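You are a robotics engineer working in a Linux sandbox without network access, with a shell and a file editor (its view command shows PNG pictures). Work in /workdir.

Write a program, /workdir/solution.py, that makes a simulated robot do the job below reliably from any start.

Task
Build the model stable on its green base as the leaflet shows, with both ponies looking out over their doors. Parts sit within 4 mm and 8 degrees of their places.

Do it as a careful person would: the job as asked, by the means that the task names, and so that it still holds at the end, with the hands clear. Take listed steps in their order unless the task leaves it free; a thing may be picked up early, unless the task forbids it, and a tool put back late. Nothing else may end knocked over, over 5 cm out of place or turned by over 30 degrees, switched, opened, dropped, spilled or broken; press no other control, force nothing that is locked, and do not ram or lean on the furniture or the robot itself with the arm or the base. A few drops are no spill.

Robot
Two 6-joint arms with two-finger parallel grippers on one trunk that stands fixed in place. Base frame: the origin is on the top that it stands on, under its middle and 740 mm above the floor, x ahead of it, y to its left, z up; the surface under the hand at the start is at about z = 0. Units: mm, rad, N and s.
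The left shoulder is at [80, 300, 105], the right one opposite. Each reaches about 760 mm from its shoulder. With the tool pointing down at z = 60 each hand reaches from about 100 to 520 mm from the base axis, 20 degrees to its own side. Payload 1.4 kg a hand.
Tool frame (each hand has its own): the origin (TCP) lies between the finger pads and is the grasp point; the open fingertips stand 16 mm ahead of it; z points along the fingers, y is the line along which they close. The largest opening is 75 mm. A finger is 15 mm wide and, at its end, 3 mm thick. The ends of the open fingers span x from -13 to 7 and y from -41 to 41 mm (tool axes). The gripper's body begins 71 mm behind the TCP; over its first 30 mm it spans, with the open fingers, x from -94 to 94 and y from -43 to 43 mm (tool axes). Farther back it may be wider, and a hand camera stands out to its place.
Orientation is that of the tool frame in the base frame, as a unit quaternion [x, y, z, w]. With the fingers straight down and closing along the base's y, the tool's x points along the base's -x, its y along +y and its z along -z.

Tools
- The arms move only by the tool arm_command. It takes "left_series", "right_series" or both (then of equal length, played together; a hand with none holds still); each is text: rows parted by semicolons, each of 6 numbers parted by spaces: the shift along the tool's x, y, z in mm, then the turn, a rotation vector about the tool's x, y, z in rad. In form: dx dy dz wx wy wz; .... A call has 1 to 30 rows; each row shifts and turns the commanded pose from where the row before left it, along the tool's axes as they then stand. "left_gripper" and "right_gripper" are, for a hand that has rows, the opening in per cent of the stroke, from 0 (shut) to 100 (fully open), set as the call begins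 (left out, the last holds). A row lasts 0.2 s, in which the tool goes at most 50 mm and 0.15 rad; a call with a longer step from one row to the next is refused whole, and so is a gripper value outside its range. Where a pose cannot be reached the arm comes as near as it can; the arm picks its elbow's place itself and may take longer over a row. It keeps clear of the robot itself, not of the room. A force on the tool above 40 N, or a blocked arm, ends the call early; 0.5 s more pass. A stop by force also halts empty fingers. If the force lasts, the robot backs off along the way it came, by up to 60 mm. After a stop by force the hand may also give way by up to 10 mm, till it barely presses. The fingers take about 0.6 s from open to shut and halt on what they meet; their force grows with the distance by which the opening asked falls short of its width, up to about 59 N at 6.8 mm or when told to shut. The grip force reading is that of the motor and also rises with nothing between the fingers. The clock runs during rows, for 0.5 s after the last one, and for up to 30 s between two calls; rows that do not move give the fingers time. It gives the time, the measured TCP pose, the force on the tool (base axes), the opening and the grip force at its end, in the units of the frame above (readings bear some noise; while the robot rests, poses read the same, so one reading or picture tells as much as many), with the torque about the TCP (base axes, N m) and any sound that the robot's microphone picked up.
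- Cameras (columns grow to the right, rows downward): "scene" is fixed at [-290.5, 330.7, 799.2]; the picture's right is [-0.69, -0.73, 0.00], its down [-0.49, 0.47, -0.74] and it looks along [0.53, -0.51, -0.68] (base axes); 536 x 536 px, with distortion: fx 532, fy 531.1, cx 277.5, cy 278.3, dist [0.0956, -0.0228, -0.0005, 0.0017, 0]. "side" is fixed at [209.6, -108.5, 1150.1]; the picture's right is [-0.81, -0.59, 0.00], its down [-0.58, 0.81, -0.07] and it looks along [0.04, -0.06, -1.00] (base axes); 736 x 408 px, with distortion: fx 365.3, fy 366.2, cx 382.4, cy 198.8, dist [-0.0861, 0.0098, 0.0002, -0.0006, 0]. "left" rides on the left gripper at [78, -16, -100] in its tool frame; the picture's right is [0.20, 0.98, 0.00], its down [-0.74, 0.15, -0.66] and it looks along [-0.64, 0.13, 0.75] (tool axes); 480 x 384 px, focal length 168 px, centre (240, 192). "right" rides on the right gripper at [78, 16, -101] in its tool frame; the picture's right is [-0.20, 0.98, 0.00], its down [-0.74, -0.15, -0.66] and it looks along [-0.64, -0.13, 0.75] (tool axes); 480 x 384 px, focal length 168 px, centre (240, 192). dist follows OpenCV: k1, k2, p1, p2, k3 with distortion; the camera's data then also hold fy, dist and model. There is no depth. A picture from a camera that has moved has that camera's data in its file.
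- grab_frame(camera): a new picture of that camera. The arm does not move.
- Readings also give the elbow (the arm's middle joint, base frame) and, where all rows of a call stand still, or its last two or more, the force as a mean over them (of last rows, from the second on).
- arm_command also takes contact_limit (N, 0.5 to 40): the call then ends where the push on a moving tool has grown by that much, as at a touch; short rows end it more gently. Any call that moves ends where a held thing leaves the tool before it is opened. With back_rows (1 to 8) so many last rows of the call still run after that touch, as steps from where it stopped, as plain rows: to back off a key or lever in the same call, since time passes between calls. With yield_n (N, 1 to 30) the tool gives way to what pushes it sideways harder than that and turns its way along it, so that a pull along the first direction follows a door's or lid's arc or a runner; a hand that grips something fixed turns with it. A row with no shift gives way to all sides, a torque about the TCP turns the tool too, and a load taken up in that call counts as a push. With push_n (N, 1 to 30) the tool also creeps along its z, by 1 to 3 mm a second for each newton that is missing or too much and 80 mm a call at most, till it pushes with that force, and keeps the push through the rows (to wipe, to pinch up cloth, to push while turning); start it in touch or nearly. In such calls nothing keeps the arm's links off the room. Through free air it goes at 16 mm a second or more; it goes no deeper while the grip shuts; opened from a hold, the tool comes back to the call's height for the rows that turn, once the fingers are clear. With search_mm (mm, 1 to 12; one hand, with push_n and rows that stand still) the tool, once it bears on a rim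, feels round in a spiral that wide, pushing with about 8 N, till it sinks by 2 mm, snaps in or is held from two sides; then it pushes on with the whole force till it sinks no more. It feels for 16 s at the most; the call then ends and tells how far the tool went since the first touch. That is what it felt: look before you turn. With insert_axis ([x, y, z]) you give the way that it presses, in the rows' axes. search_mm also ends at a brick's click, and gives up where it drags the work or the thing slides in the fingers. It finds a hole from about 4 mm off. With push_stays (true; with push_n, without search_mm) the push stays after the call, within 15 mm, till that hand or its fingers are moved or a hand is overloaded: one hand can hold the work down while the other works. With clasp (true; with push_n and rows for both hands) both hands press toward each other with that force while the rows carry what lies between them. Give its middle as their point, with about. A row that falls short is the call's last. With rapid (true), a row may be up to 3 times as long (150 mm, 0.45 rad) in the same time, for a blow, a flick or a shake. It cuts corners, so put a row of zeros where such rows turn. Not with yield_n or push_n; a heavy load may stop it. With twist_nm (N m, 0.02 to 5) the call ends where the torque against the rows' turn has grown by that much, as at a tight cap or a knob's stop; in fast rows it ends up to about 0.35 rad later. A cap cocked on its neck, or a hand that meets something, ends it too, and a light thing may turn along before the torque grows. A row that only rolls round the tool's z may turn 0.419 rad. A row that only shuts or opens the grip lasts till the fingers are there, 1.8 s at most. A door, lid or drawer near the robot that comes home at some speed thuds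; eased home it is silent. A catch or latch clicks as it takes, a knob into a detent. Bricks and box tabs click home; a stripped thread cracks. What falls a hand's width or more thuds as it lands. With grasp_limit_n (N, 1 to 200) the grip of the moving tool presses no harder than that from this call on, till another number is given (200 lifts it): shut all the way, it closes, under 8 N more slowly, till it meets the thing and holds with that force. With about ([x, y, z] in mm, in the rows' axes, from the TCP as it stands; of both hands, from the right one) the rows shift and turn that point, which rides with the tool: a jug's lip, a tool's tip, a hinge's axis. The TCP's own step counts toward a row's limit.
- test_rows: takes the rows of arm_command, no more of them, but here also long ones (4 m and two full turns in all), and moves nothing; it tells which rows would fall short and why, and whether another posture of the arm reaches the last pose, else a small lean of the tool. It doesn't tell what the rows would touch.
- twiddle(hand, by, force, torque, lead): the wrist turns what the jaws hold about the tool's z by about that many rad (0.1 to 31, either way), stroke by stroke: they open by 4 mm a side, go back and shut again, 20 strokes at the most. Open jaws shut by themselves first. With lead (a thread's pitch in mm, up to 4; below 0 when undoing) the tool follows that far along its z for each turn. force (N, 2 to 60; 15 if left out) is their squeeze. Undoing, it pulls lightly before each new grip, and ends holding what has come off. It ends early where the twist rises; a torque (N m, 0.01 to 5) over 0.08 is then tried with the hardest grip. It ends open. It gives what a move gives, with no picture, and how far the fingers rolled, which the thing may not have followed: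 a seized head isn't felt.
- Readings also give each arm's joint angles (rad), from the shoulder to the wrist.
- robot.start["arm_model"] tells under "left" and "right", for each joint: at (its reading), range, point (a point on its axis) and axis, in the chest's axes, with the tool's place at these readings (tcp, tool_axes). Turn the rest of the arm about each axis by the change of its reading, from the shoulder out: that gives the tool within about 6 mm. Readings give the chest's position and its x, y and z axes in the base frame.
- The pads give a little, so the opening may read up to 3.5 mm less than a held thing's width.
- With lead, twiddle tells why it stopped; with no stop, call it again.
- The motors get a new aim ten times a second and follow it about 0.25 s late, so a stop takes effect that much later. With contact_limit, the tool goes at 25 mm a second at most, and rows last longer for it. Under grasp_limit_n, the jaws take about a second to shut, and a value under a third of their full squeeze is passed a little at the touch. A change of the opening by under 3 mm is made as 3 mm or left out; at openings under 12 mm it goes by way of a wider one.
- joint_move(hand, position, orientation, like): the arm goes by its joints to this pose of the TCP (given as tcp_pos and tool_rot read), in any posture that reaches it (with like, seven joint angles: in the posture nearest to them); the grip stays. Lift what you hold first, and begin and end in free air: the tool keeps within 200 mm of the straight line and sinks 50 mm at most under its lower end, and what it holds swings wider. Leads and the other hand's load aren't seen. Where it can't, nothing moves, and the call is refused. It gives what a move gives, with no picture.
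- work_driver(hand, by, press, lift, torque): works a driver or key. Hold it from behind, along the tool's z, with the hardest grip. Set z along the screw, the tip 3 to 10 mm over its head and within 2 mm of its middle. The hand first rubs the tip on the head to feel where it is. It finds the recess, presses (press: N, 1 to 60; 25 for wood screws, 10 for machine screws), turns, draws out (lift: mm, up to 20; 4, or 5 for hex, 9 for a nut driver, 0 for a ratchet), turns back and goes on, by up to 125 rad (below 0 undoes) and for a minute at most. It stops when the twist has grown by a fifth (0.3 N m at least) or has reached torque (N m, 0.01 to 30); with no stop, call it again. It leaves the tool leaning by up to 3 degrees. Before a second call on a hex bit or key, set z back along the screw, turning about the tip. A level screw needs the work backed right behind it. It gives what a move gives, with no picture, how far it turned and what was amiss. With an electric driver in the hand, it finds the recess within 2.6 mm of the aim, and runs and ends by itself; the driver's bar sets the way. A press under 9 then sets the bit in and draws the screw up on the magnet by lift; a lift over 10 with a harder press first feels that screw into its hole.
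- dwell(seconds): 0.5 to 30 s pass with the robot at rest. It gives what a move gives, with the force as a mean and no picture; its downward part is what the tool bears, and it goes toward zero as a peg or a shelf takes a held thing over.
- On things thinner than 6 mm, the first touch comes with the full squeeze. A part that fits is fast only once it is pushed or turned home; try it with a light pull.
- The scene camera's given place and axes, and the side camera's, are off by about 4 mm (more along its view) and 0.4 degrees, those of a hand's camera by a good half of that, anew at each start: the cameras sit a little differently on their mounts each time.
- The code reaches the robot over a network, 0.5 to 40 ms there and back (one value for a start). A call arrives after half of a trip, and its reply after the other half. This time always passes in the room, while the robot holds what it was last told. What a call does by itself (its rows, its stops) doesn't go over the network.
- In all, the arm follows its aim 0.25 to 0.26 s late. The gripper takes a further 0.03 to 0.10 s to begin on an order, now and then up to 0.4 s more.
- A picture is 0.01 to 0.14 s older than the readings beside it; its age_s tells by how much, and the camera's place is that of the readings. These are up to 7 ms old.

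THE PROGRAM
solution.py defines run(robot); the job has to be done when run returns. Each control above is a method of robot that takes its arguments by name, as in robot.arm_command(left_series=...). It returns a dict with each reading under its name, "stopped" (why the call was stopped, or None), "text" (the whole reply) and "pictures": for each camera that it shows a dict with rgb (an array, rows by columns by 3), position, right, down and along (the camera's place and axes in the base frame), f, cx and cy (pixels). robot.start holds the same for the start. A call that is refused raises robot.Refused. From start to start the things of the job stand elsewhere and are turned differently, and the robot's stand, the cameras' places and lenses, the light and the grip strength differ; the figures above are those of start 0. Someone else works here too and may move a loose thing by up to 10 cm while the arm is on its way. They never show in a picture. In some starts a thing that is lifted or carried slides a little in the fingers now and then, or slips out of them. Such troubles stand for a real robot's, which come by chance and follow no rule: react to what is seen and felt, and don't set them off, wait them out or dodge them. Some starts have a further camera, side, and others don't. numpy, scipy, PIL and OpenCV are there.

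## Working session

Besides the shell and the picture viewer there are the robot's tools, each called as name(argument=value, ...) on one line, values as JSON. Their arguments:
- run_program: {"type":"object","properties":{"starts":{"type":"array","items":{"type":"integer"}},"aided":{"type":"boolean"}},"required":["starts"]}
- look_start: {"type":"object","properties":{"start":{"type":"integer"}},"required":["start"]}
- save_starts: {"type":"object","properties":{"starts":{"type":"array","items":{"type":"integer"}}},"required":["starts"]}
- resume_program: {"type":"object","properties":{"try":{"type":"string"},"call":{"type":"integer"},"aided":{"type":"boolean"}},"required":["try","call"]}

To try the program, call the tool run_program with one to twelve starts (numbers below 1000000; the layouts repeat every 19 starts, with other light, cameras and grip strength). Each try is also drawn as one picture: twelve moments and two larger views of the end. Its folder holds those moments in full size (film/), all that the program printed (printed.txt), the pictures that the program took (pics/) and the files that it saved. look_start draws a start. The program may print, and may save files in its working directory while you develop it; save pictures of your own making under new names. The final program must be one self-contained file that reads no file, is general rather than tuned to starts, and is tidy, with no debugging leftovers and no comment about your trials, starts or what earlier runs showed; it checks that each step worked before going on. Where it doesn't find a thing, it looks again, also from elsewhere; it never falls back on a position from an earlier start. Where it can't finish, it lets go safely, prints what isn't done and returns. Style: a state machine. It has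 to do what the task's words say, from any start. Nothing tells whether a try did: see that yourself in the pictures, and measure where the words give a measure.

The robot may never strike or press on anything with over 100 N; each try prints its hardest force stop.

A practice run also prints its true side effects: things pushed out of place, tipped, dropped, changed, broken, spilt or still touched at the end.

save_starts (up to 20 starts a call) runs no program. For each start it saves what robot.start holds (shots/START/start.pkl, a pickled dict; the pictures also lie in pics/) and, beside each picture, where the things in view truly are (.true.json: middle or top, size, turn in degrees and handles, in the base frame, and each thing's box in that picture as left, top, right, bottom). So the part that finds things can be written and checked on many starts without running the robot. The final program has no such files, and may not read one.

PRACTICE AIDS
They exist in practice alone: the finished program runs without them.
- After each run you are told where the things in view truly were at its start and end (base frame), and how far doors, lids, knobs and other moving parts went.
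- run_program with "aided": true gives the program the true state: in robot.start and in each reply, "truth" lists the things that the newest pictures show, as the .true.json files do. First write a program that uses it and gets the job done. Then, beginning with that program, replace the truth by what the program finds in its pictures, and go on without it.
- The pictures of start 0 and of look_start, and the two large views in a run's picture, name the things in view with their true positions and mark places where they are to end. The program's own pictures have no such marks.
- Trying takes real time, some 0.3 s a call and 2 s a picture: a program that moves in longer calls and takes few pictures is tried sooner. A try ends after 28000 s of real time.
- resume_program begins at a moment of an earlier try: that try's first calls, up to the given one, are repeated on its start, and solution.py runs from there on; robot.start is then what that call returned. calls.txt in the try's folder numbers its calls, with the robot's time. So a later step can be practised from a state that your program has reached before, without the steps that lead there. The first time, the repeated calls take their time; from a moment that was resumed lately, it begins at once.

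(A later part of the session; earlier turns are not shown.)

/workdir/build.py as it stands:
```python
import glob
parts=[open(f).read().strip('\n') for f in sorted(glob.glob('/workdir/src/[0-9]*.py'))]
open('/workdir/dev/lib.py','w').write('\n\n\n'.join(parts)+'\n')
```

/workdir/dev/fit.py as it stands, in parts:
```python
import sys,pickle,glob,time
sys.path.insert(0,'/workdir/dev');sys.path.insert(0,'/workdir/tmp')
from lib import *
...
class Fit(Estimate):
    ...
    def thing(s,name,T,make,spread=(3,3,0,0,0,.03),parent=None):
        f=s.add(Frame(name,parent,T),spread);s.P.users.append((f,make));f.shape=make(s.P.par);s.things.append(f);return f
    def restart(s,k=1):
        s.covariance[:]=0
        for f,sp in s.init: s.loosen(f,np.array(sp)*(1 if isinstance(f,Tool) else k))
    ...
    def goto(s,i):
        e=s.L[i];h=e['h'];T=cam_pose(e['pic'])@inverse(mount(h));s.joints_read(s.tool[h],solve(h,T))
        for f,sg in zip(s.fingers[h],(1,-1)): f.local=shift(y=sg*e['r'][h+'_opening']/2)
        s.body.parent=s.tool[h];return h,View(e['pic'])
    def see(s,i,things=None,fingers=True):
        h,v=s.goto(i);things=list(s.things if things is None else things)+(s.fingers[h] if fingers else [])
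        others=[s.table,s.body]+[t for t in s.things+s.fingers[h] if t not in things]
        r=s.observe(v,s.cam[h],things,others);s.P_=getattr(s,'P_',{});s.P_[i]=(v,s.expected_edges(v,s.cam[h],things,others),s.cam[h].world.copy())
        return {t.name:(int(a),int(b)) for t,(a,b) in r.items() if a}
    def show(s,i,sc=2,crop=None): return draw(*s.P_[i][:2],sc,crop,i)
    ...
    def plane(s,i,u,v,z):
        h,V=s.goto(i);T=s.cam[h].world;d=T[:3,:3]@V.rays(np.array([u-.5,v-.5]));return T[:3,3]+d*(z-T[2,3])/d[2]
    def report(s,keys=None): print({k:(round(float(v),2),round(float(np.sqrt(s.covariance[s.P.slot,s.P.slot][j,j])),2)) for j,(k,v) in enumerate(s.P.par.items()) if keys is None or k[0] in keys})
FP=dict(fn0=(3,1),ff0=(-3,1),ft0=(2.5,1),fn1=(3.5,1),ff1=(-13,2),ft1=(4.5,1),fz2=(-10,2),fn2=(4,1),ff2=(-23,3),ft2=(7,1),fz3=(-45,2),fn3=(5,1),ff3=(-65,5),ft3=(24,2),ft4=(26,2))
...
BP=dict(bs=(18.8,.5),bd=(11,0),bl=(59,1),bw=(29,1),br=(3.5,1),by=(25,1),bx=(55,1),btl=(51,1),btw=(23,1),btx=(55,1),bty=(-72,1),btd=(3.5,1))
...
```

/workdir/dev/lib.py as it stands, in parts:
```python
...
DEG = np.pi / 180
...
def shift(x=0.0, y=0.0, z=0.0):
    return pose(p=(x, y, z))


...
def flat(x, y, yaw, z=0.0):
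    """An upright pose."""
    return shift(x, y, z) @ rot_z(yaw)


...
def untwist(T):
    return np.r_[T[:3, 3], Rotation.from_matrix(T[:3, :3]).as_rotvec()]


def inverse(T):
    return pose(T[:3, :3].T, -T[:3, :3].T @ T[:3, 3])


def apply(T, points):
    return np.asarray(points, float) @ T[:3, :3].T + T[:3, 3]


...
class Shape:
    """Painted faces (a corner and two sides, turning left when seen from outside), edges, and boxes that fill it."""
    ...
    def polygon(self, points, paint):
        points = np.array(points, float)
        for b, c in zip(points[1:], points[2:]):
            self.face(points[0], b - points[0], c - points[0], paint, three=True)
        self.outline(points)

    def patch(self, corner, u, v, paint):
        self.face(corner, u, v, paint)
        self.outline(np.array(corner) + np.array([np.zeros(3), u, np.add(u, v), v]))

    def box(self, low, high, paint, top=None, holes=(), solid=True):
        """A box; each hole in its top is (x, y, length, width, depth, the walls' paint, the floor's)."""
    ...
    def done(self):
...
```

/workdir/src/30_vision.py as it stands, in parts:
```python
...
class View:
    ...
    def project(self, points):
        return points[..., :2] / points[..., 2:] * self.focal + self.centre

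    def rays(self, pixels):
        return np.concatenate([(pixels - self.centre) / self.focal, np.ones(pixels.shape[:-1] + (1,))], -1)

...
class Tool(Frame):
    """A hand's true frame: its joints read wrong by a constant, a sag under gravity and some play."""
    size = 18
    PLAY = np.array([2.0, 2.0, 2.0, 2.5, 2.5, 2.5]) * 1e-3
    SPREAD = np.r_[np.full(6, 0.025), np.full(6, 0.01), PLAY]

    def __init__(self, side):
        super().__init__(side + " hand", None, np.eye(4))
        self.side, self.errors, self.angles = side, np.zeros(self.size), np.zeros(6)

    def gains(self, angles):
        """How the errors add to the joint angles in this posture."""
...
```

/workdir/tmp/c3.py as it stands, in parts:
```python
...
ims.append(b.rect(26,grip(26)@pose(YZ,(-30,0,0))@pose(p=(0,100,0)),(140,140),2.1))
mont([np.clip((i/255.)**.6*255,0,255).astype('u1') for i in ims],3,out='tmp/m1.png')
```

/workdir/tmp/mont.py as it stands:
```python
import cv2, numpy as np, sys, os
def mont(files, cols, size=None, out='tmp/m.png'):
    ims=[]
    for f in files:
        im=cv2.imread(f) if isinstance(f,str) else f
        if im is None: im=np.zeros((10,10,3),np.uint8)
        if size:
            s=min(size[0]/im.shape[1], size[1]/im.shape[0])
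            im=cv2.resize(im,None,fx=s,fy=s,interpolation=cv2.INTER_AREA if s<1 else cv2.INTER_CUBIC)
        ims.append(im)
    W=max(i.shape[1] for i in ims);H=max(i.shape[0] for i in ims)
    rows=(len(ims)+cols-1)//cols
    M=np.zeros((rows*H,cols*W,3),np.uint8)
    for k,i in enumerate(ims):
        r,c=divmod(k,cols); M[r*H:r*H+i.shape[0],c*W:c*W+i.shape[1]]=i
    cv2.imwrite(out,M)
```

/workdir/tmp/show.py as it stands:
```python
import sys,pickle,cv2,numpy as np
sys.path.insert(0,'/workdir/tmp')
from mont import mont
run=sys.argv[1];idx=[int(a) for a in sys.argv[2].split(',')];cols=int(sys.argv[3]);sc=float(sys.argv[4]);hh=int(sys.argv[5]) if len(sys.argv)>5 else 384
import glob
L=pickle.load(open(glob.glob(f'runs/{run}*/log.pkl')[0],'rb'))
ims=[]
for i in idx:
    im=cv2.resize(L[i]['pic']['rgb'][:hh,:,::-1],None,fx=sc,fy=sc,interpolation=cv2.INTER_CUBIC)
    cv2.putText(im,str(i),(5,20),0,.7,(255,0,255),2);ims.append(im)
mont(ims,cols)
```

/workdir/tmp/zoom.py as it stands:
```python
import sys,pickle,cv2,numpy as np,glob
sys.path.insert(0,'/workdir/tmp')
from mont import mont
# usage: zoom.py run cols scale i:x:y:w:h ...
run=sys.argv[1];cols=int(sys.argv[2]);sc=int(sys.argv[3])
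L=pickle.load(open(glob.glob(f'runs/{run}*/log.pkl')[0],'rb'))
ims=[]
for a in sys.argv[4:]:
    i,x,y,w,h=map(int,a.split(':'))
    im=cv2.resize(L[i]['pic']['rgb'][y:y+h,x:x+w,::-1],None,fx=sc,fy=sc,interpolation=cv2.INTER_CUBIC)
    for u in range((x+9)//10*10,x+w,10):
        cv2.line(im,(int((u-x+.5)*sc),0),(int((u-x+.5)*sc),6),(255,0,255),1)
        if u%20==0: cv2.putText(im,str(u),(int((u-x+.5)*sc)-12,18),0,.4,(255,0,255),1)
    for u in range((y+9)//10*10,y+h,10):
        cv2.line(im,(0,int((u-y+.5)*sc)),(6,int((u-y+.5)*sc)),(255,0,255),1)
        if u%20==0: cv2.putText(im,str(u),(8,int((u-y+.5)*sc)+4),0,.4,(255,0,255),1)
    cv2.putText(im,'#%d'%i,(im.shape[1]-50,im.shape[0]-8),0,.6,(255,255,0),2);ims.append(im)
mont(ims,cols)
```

View /workdir/tmp/m.png

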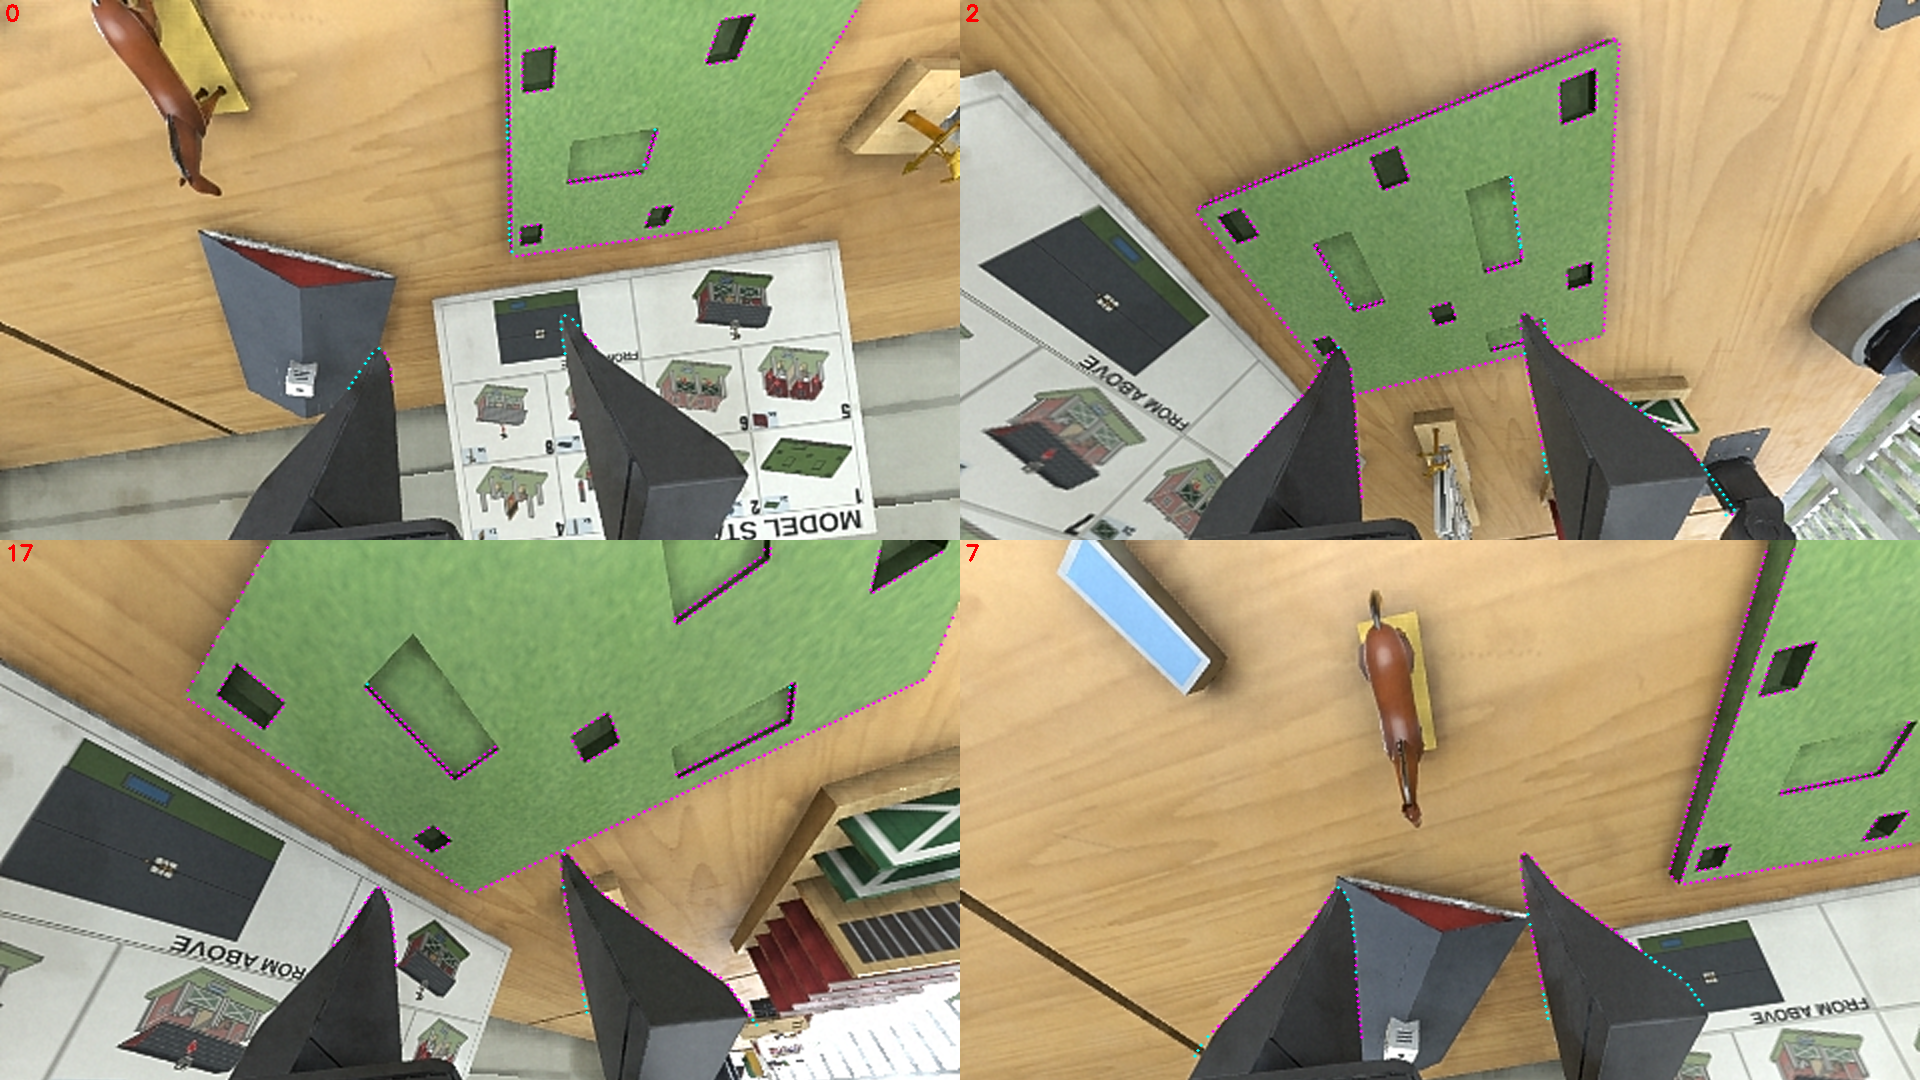

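```bash
cd /workdir && python tmp/zoom.py 006 3 5 4:300:10:125:160 5:300:0:125:160 6:80:20:125:160 13:340:40:125:160 13:400:130:80:80 10:270:70:70:70 14:320:90:80:110 13:90:10:160:130 4:190:90:110:120
```

```text
(no output)
```

View /workdir/tmp/m.png

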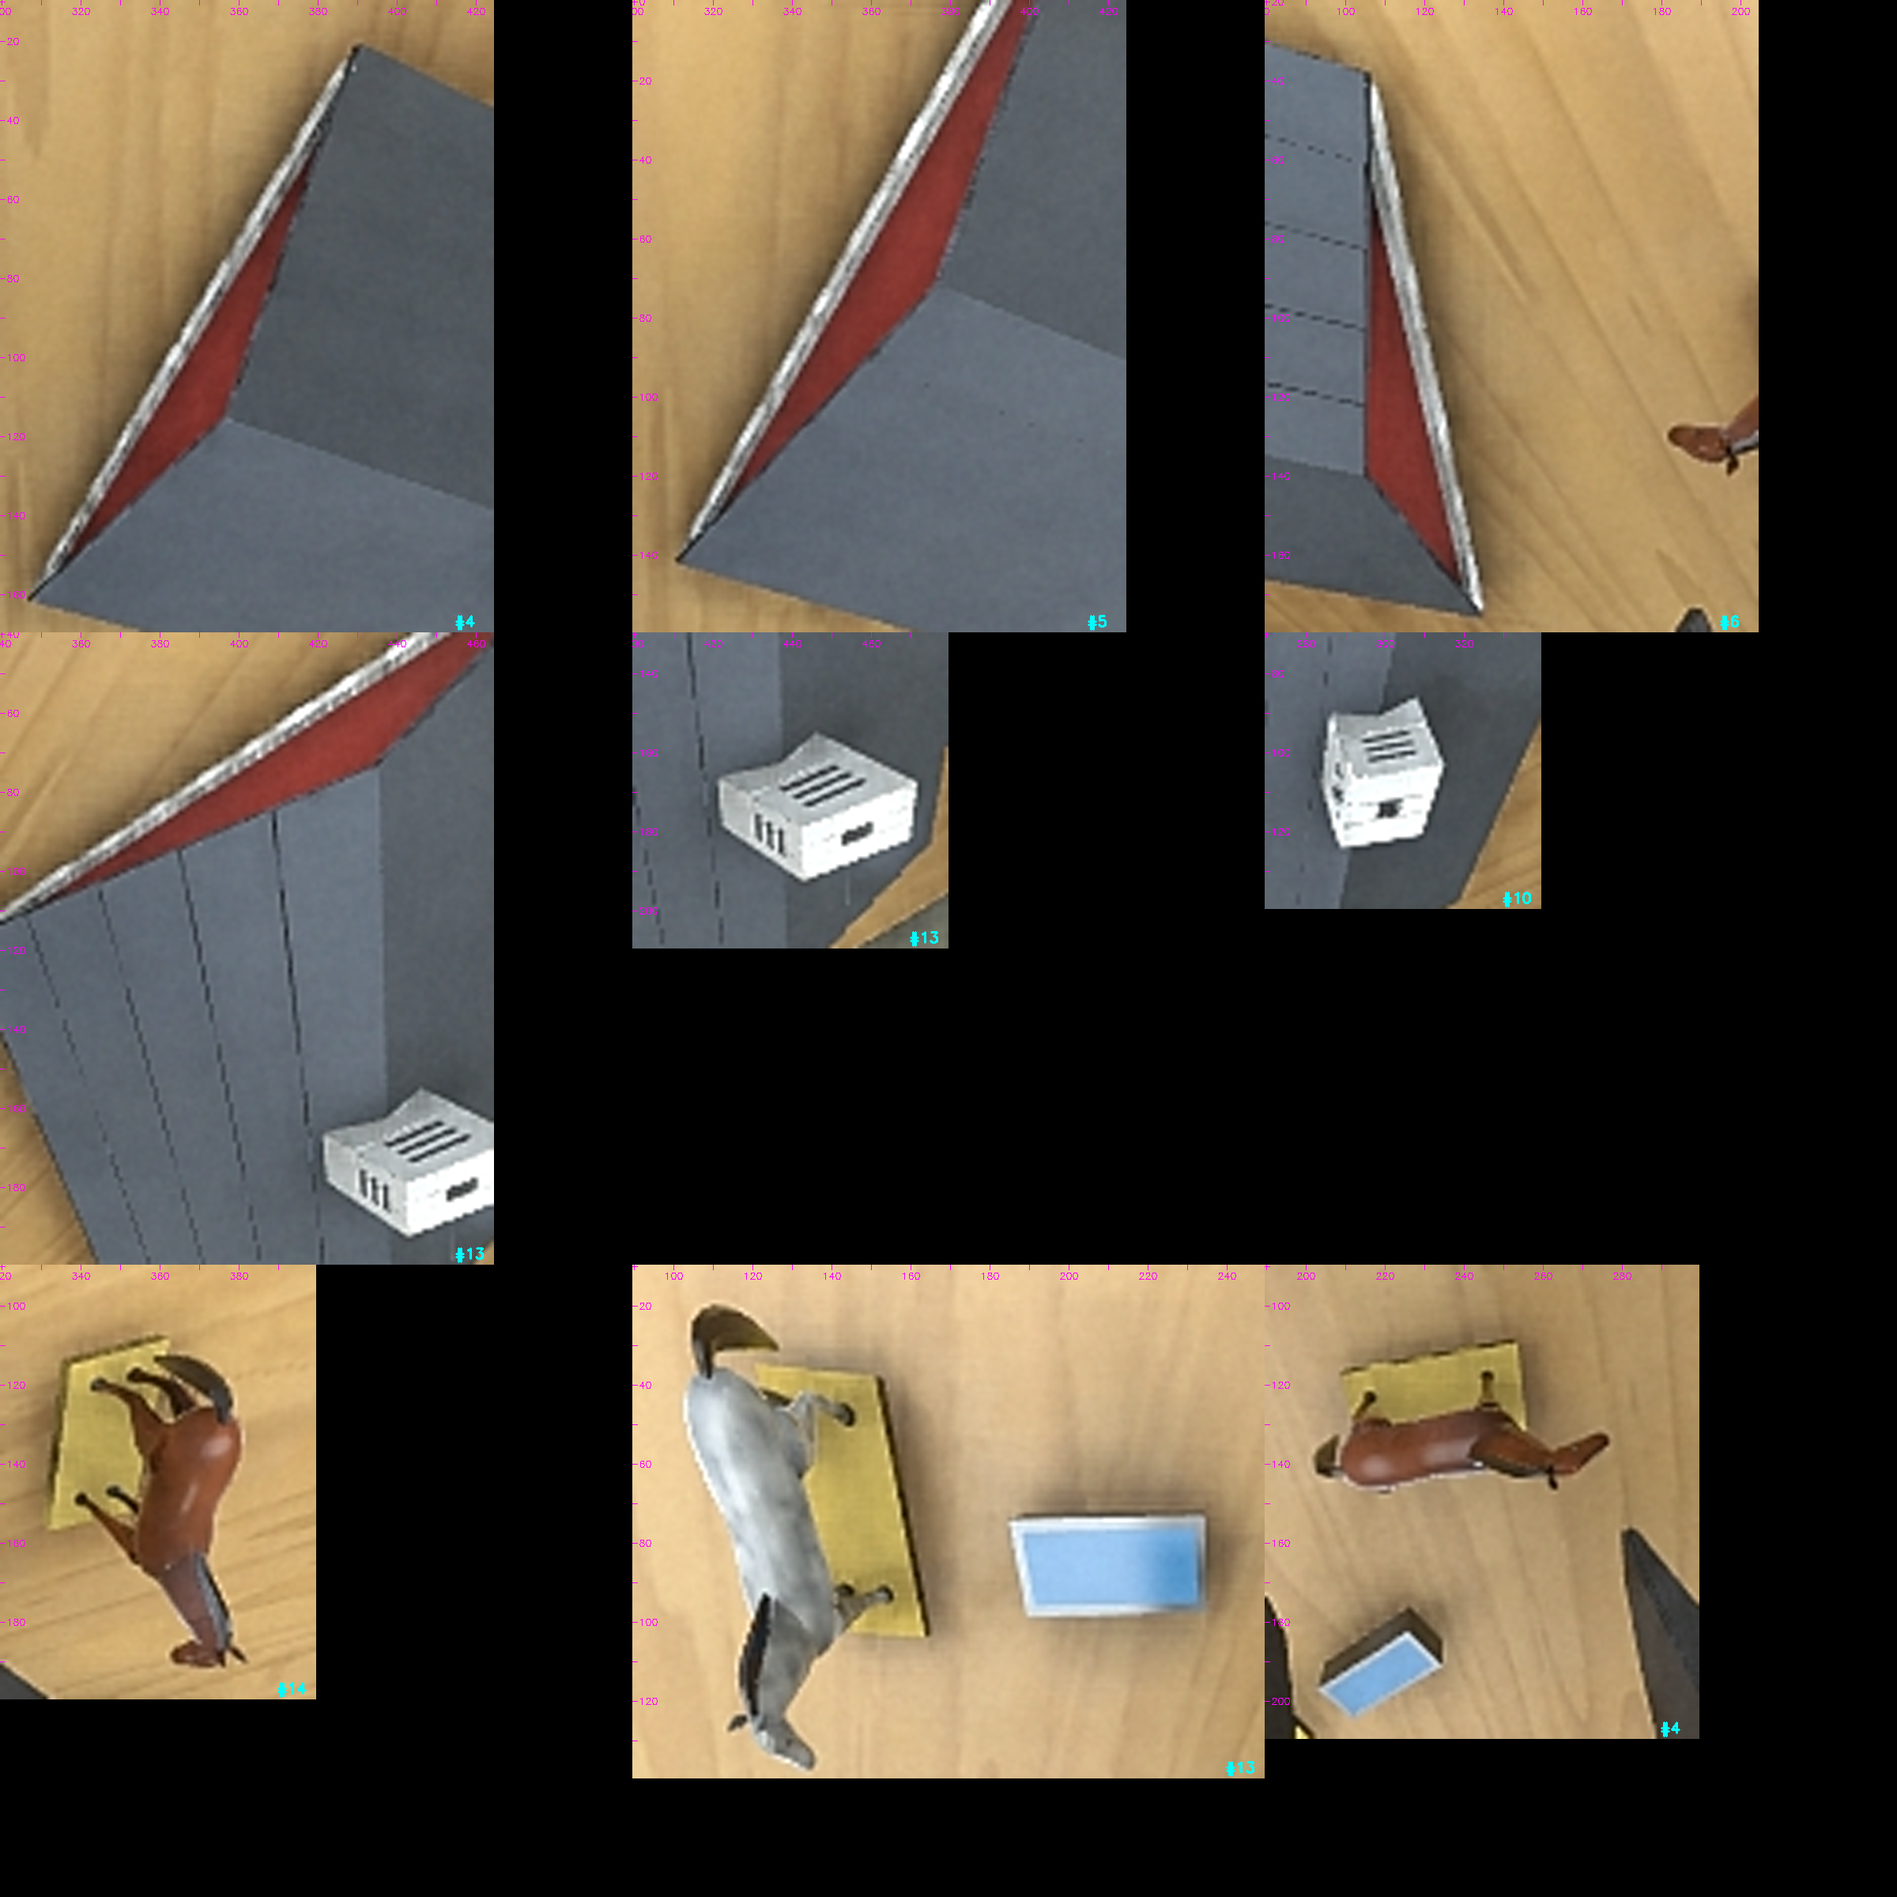

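```bash
cd /workdir && sed -i 's/PLAY = np.array(\[2.0, 2.0, 2.0, 2.5, 2.5, 2.5\])/PLAY = np.array([2.0, 2.0, 2.0, 2.5, 4.0, 3.0])/' src/30_vision.py && python build.py && cat >> dev/fit.py <<'E'
RP=dict(rl=(133,3),rw=(75,3),re=(11,2),rr=(44,2),rt=(2.5,1),rsl=(128,3),rsw=(70,3),rsh=(11,2),rg=(127,3),rc=(12,1),rcz=(68,2),rh=(3,.5))
def roof(p):
    s=Shape();L,W,e,r,t=p['rl'],p['rw'],p['re'],p['rr'],p['rt']
    for g in(1,-1):
        s.patch((-L*g,0,r),(0,-W*g,e-r),(2*L*g,0,0),'slate');s.patch((-L*g,-W*g,e),(0,0,-t),(2*L*g,0,0),'slate')
        s.patch((L*g,0,r),(0,-W*g,e-r),(0,0,-t),'slate');s.patch((L*g,0,r),(0,0,-t),(0,W*g,e-r),'slate')
        s.polygon([(p['rg']*g,-(W-6)*g,p['rsh']),(p['rg']*g,(W-6)*g,p['rsh']),(p['rg']*g,0,r-t)],'red')
    s.box((-p['rsl'],-p['rsw'],0),(p['rsl'],p['rsw'],p['rsh']),'white')
    c=p['rc'];s.box((-c,-c,r-8),(c,c,p['rcz']),'white',holes=[(0,0,2*p['rh'],2*p['rh'],15,'groove','groove')])
    return s.done()
TP=dict(tl=(25,1),tw=(11,1),th=(20,2),tb=(2,.5))
def trough(p):
    s=Shape().box((-p['tl'],-p['tw'],0),(p['tl'],p['tw'],p['th']),'zinc side','zinc');a,b=p['tl']-p['tb'],p['tw']-p['tb']
    s.patch((-a,-b,p['th']+.1),(2*a,0,0),(0,2*b,0),'water');return s.done()
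PP=dict(pl=(29,1),pw=(14,1),ph=(4,1))
def pony(p):
    s=Shape().box((-p['pl'],-p['pw'],0),(p['pl'],p['pw'],p['ph']),'rack side','straw')
    s.box((-27,-9,32),(24,9,54),'unknown').box((15,-4,50),(48,4,76),'unknown').box((-36,-3,20),(-27,3,50),'unknown')
    return s.done()
E
cat > tmp/f2.py <<'E'
import sys; sys.path.insert(0,'/workdir/dev')
from fit import *
for k,v in dict(fn0=5.7,ff0=-4.5,fn1=6.3,ff1=-17.3,fz2=-11.5,fn2=6.2,ff2=-26,ft2=7.4,fz3=-46.7,fn3=5.8,ff3=-56,ft3=22.3,ft4=25).items(): FP[k]=(v,FP[k][1])
F=Fit('006',{**FP,**BP,**RP,**TP,**PP});B=F.thing('base',flat(360,-158,177*DEG),base,(.5,.5,0,0,0,.005))
for i in (0,1,2,3,17,20,7,8,18,19,6): F.see(i)
R=F.thing('roof',flat(561,-514,-30.5*DEG),roof);T=F.thing('trough',flat(258,-524,0),trough,(3,3,0,0,0,.1))
a,b=F.plane(13,187,86,20),F.plane(13,234,84,20);T.local=flat(*(a+b)[:2]/2,np.arctan2(*(b-a)[1::-1]))
P1=F.thing('brown',flat(321,-427,-6*DEG)@shift(-6),pony);P2=F.thing('grey',flat(193,-544,-74*DEG)@shift(-6),pony)
for rep in range(4):
    F.restart(.5 if rep else 1)
    for i in (0,2,17,7,8,6,4,5,9,10,11,12,13,14,15,16): r=F.see(i)
F.report('rtp')
print(untwist(inverse(P1.local)@flat(321,-427,-6*DEG)),untwist(inverse(P2.local)@flat(193,-544,-74*DEG)))
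def side(i,P,pts,y=0):
    h,V=F.goto(i);C=inverse(P.local)@F.P_[i][2];o=[]
    for u,v in pts:
        d=C[:3,:3]@V.rays(np.array([u-.5,v-.5]));o.append((C[:3,3]+d*(y-C[1,3])/d[1])[[0,2]].round().tolist())
    print(i,C[:3,3],o)
side(13,P2,[(109,20),(126,30),(108,36),(104,50),(112,75),(121,92),(117,108),(120,124),(114,126),(126,133),(135,136),(130,122),(138,103),(143,92),(136,70)])
side(14,P1,[(359,113),(376,122),(380,136),(374,152),(371,162),(377,182),(381,190),(363,188),(368,184),(357,170),(355,152)])
def top(i,P,pts,z):
    h,V=F.goto(i);C=inverse(P.local)@F.P_[i][2];o=[]
    for u,v in pts:
        d=C[:3,:3]@V.rays(np.array([u-.5,v-.5]));o.append((C[:3,3]+d*(z-C[2,3])/d[2])[:2].round().tolist())
    print(i,C[:3,3],o)
mont([F.show(i) for i in (4,9,10,13)],2)
def rect(i,P,axis,val,sc=5):
    C=inverse(F.P_[i][2])@P.local;V=F.P_[i][0];X,Y=np.meshgrid(np.arange(-50,60,1/sc),np.arange(90,-10,-1/sc) if axis==1 else np.arange(50,-50,-1/sc))
    Q=np.stack([X,0*X+val,Y] if axis==1 else [X,Y,0*X+val],-1);im=cv2.remap(V.rgb[...,::-1].astype('u1'),V.project(apply(C,Q)).astype('f4'),None,cv2.INTER_CUBIC)
    for x in range(-50,60,10):
        for k,y in enumerate(range(0,100,10)): cv2.circle(im,((x+50)*sc,y*sc),2,(0,0,255) if x==0 or y==(90 if axis==1 else 50) else (255,0,255),-1)
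    return im
mont([rect(13,P2,1,0),rect(14,P1,1,0),rect(4,P1,1,0),rect(15,P2,2,44),rect(8,P1,2,44),rect(14,P2,2,44)],3,out='tmp/m1.png')
E
python tmp/f2.py
```

```text
{'rl': (130.04, 0.41), 'rw': (78.2, 0.16), 're': (11.17, 0.39), 'rr': (47.92, 0.48), 'rt': (2.65, 0.37), 'rsl': (127.01, 0.41), 'rsw': (70.8, 0.98), 'rsh': (6.55, 0.26), 'rg': (126.67, 0.47), 'rc': (12.92, 0.09), 'rcz': (72.78, 0.36), 'rh': (3.49, 0.19), 'tl': (25.04, 0.09), 'tw': (11.01, 0.06), 'th': (18.97, 0.32), 'tb': (2.23, 0.07), 'pl': (29.23, 0.12), 'pw': (14.01, 0.11), 'ph': (5.74, 0.32)}
[ 5.24 -0.74  0.    0.    0.    0.  ] [6.8  1.15 0.   0.   0.   0.01]
13 [-26.34  96.16 228.81] [[-37.0, 47.0], [-33.0, 24.0], [-27.0, 55.0], [-19.0, 66.0], [-4.0, 67.0], [8.0, 62.0], [17.0, 76.0], [29.0, 79.0], [28.0, 88.0], [38.0, 76.0], [46.0, 63.0], [32.0, 64.0], [22.0, 39.0], [15.0, 22.0], [-5.0, 25.0]]
14 [-119.97 -120.63  213.61] [[-33.0, 24.0], [-33.0, 53.0], [-22.0, 63.0], [-4.0, 61.0], [8.0, 61.0], [24.0, 77.0], [28.0, 85.0], [46.0, 61.0], [35.0, 66.0], [31.0, 43.0], [12.0, 31.0]]
```

View /workdir/tmp/m.png

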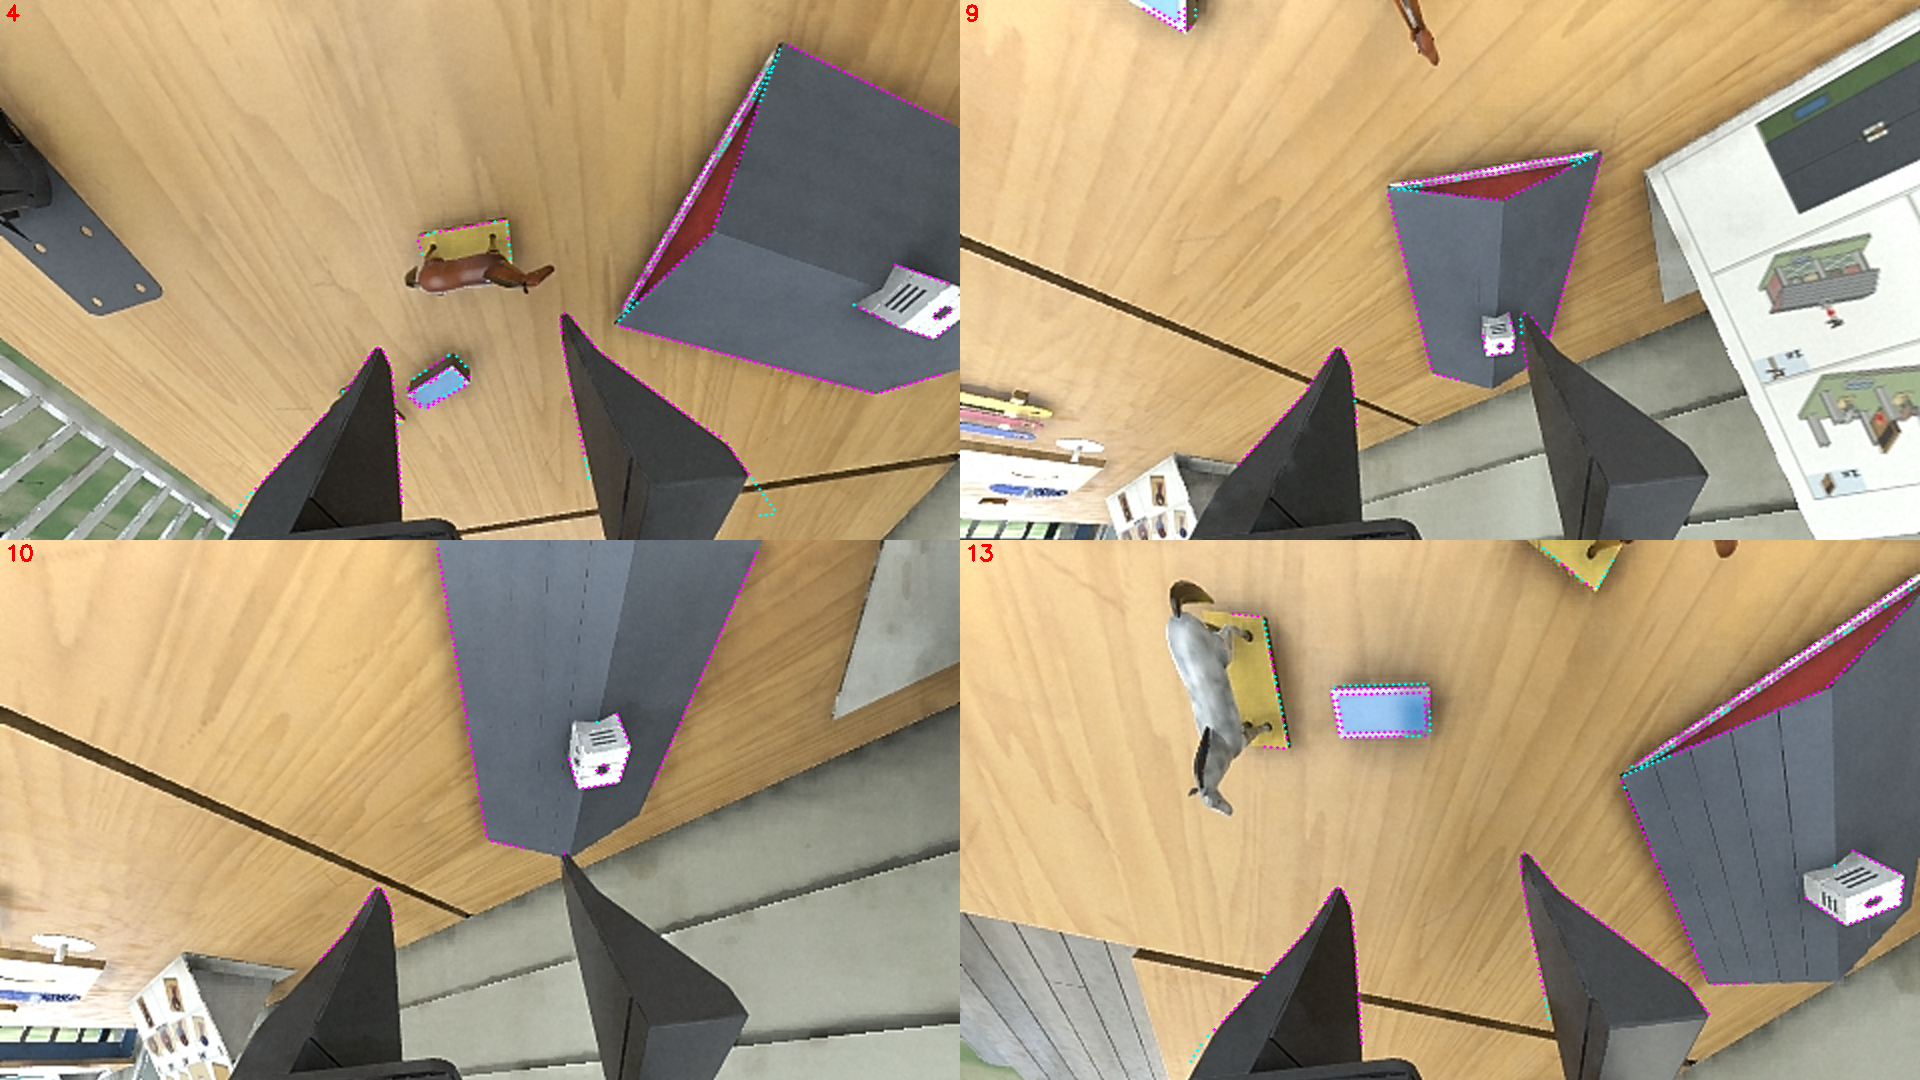

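View /workdir/tmp/m1.png

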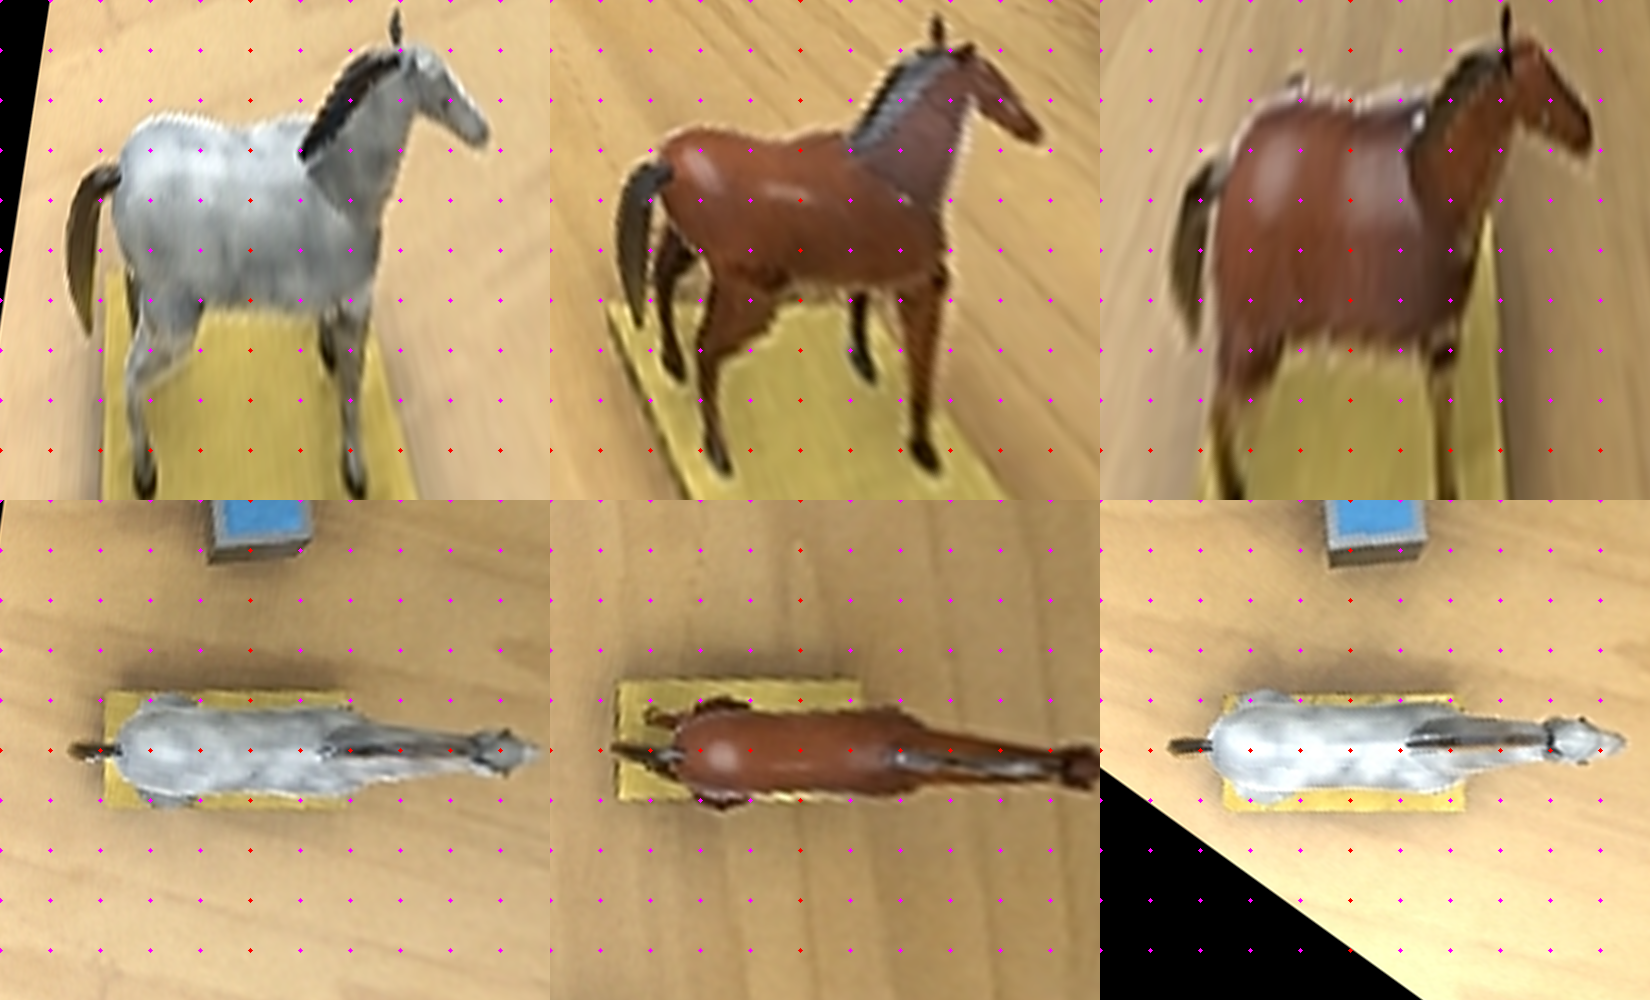

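```bash
cd /workdir && python tmp/show.py 003 31,32,33,34,37,39 2 2 270
```

```text
(no output)
```

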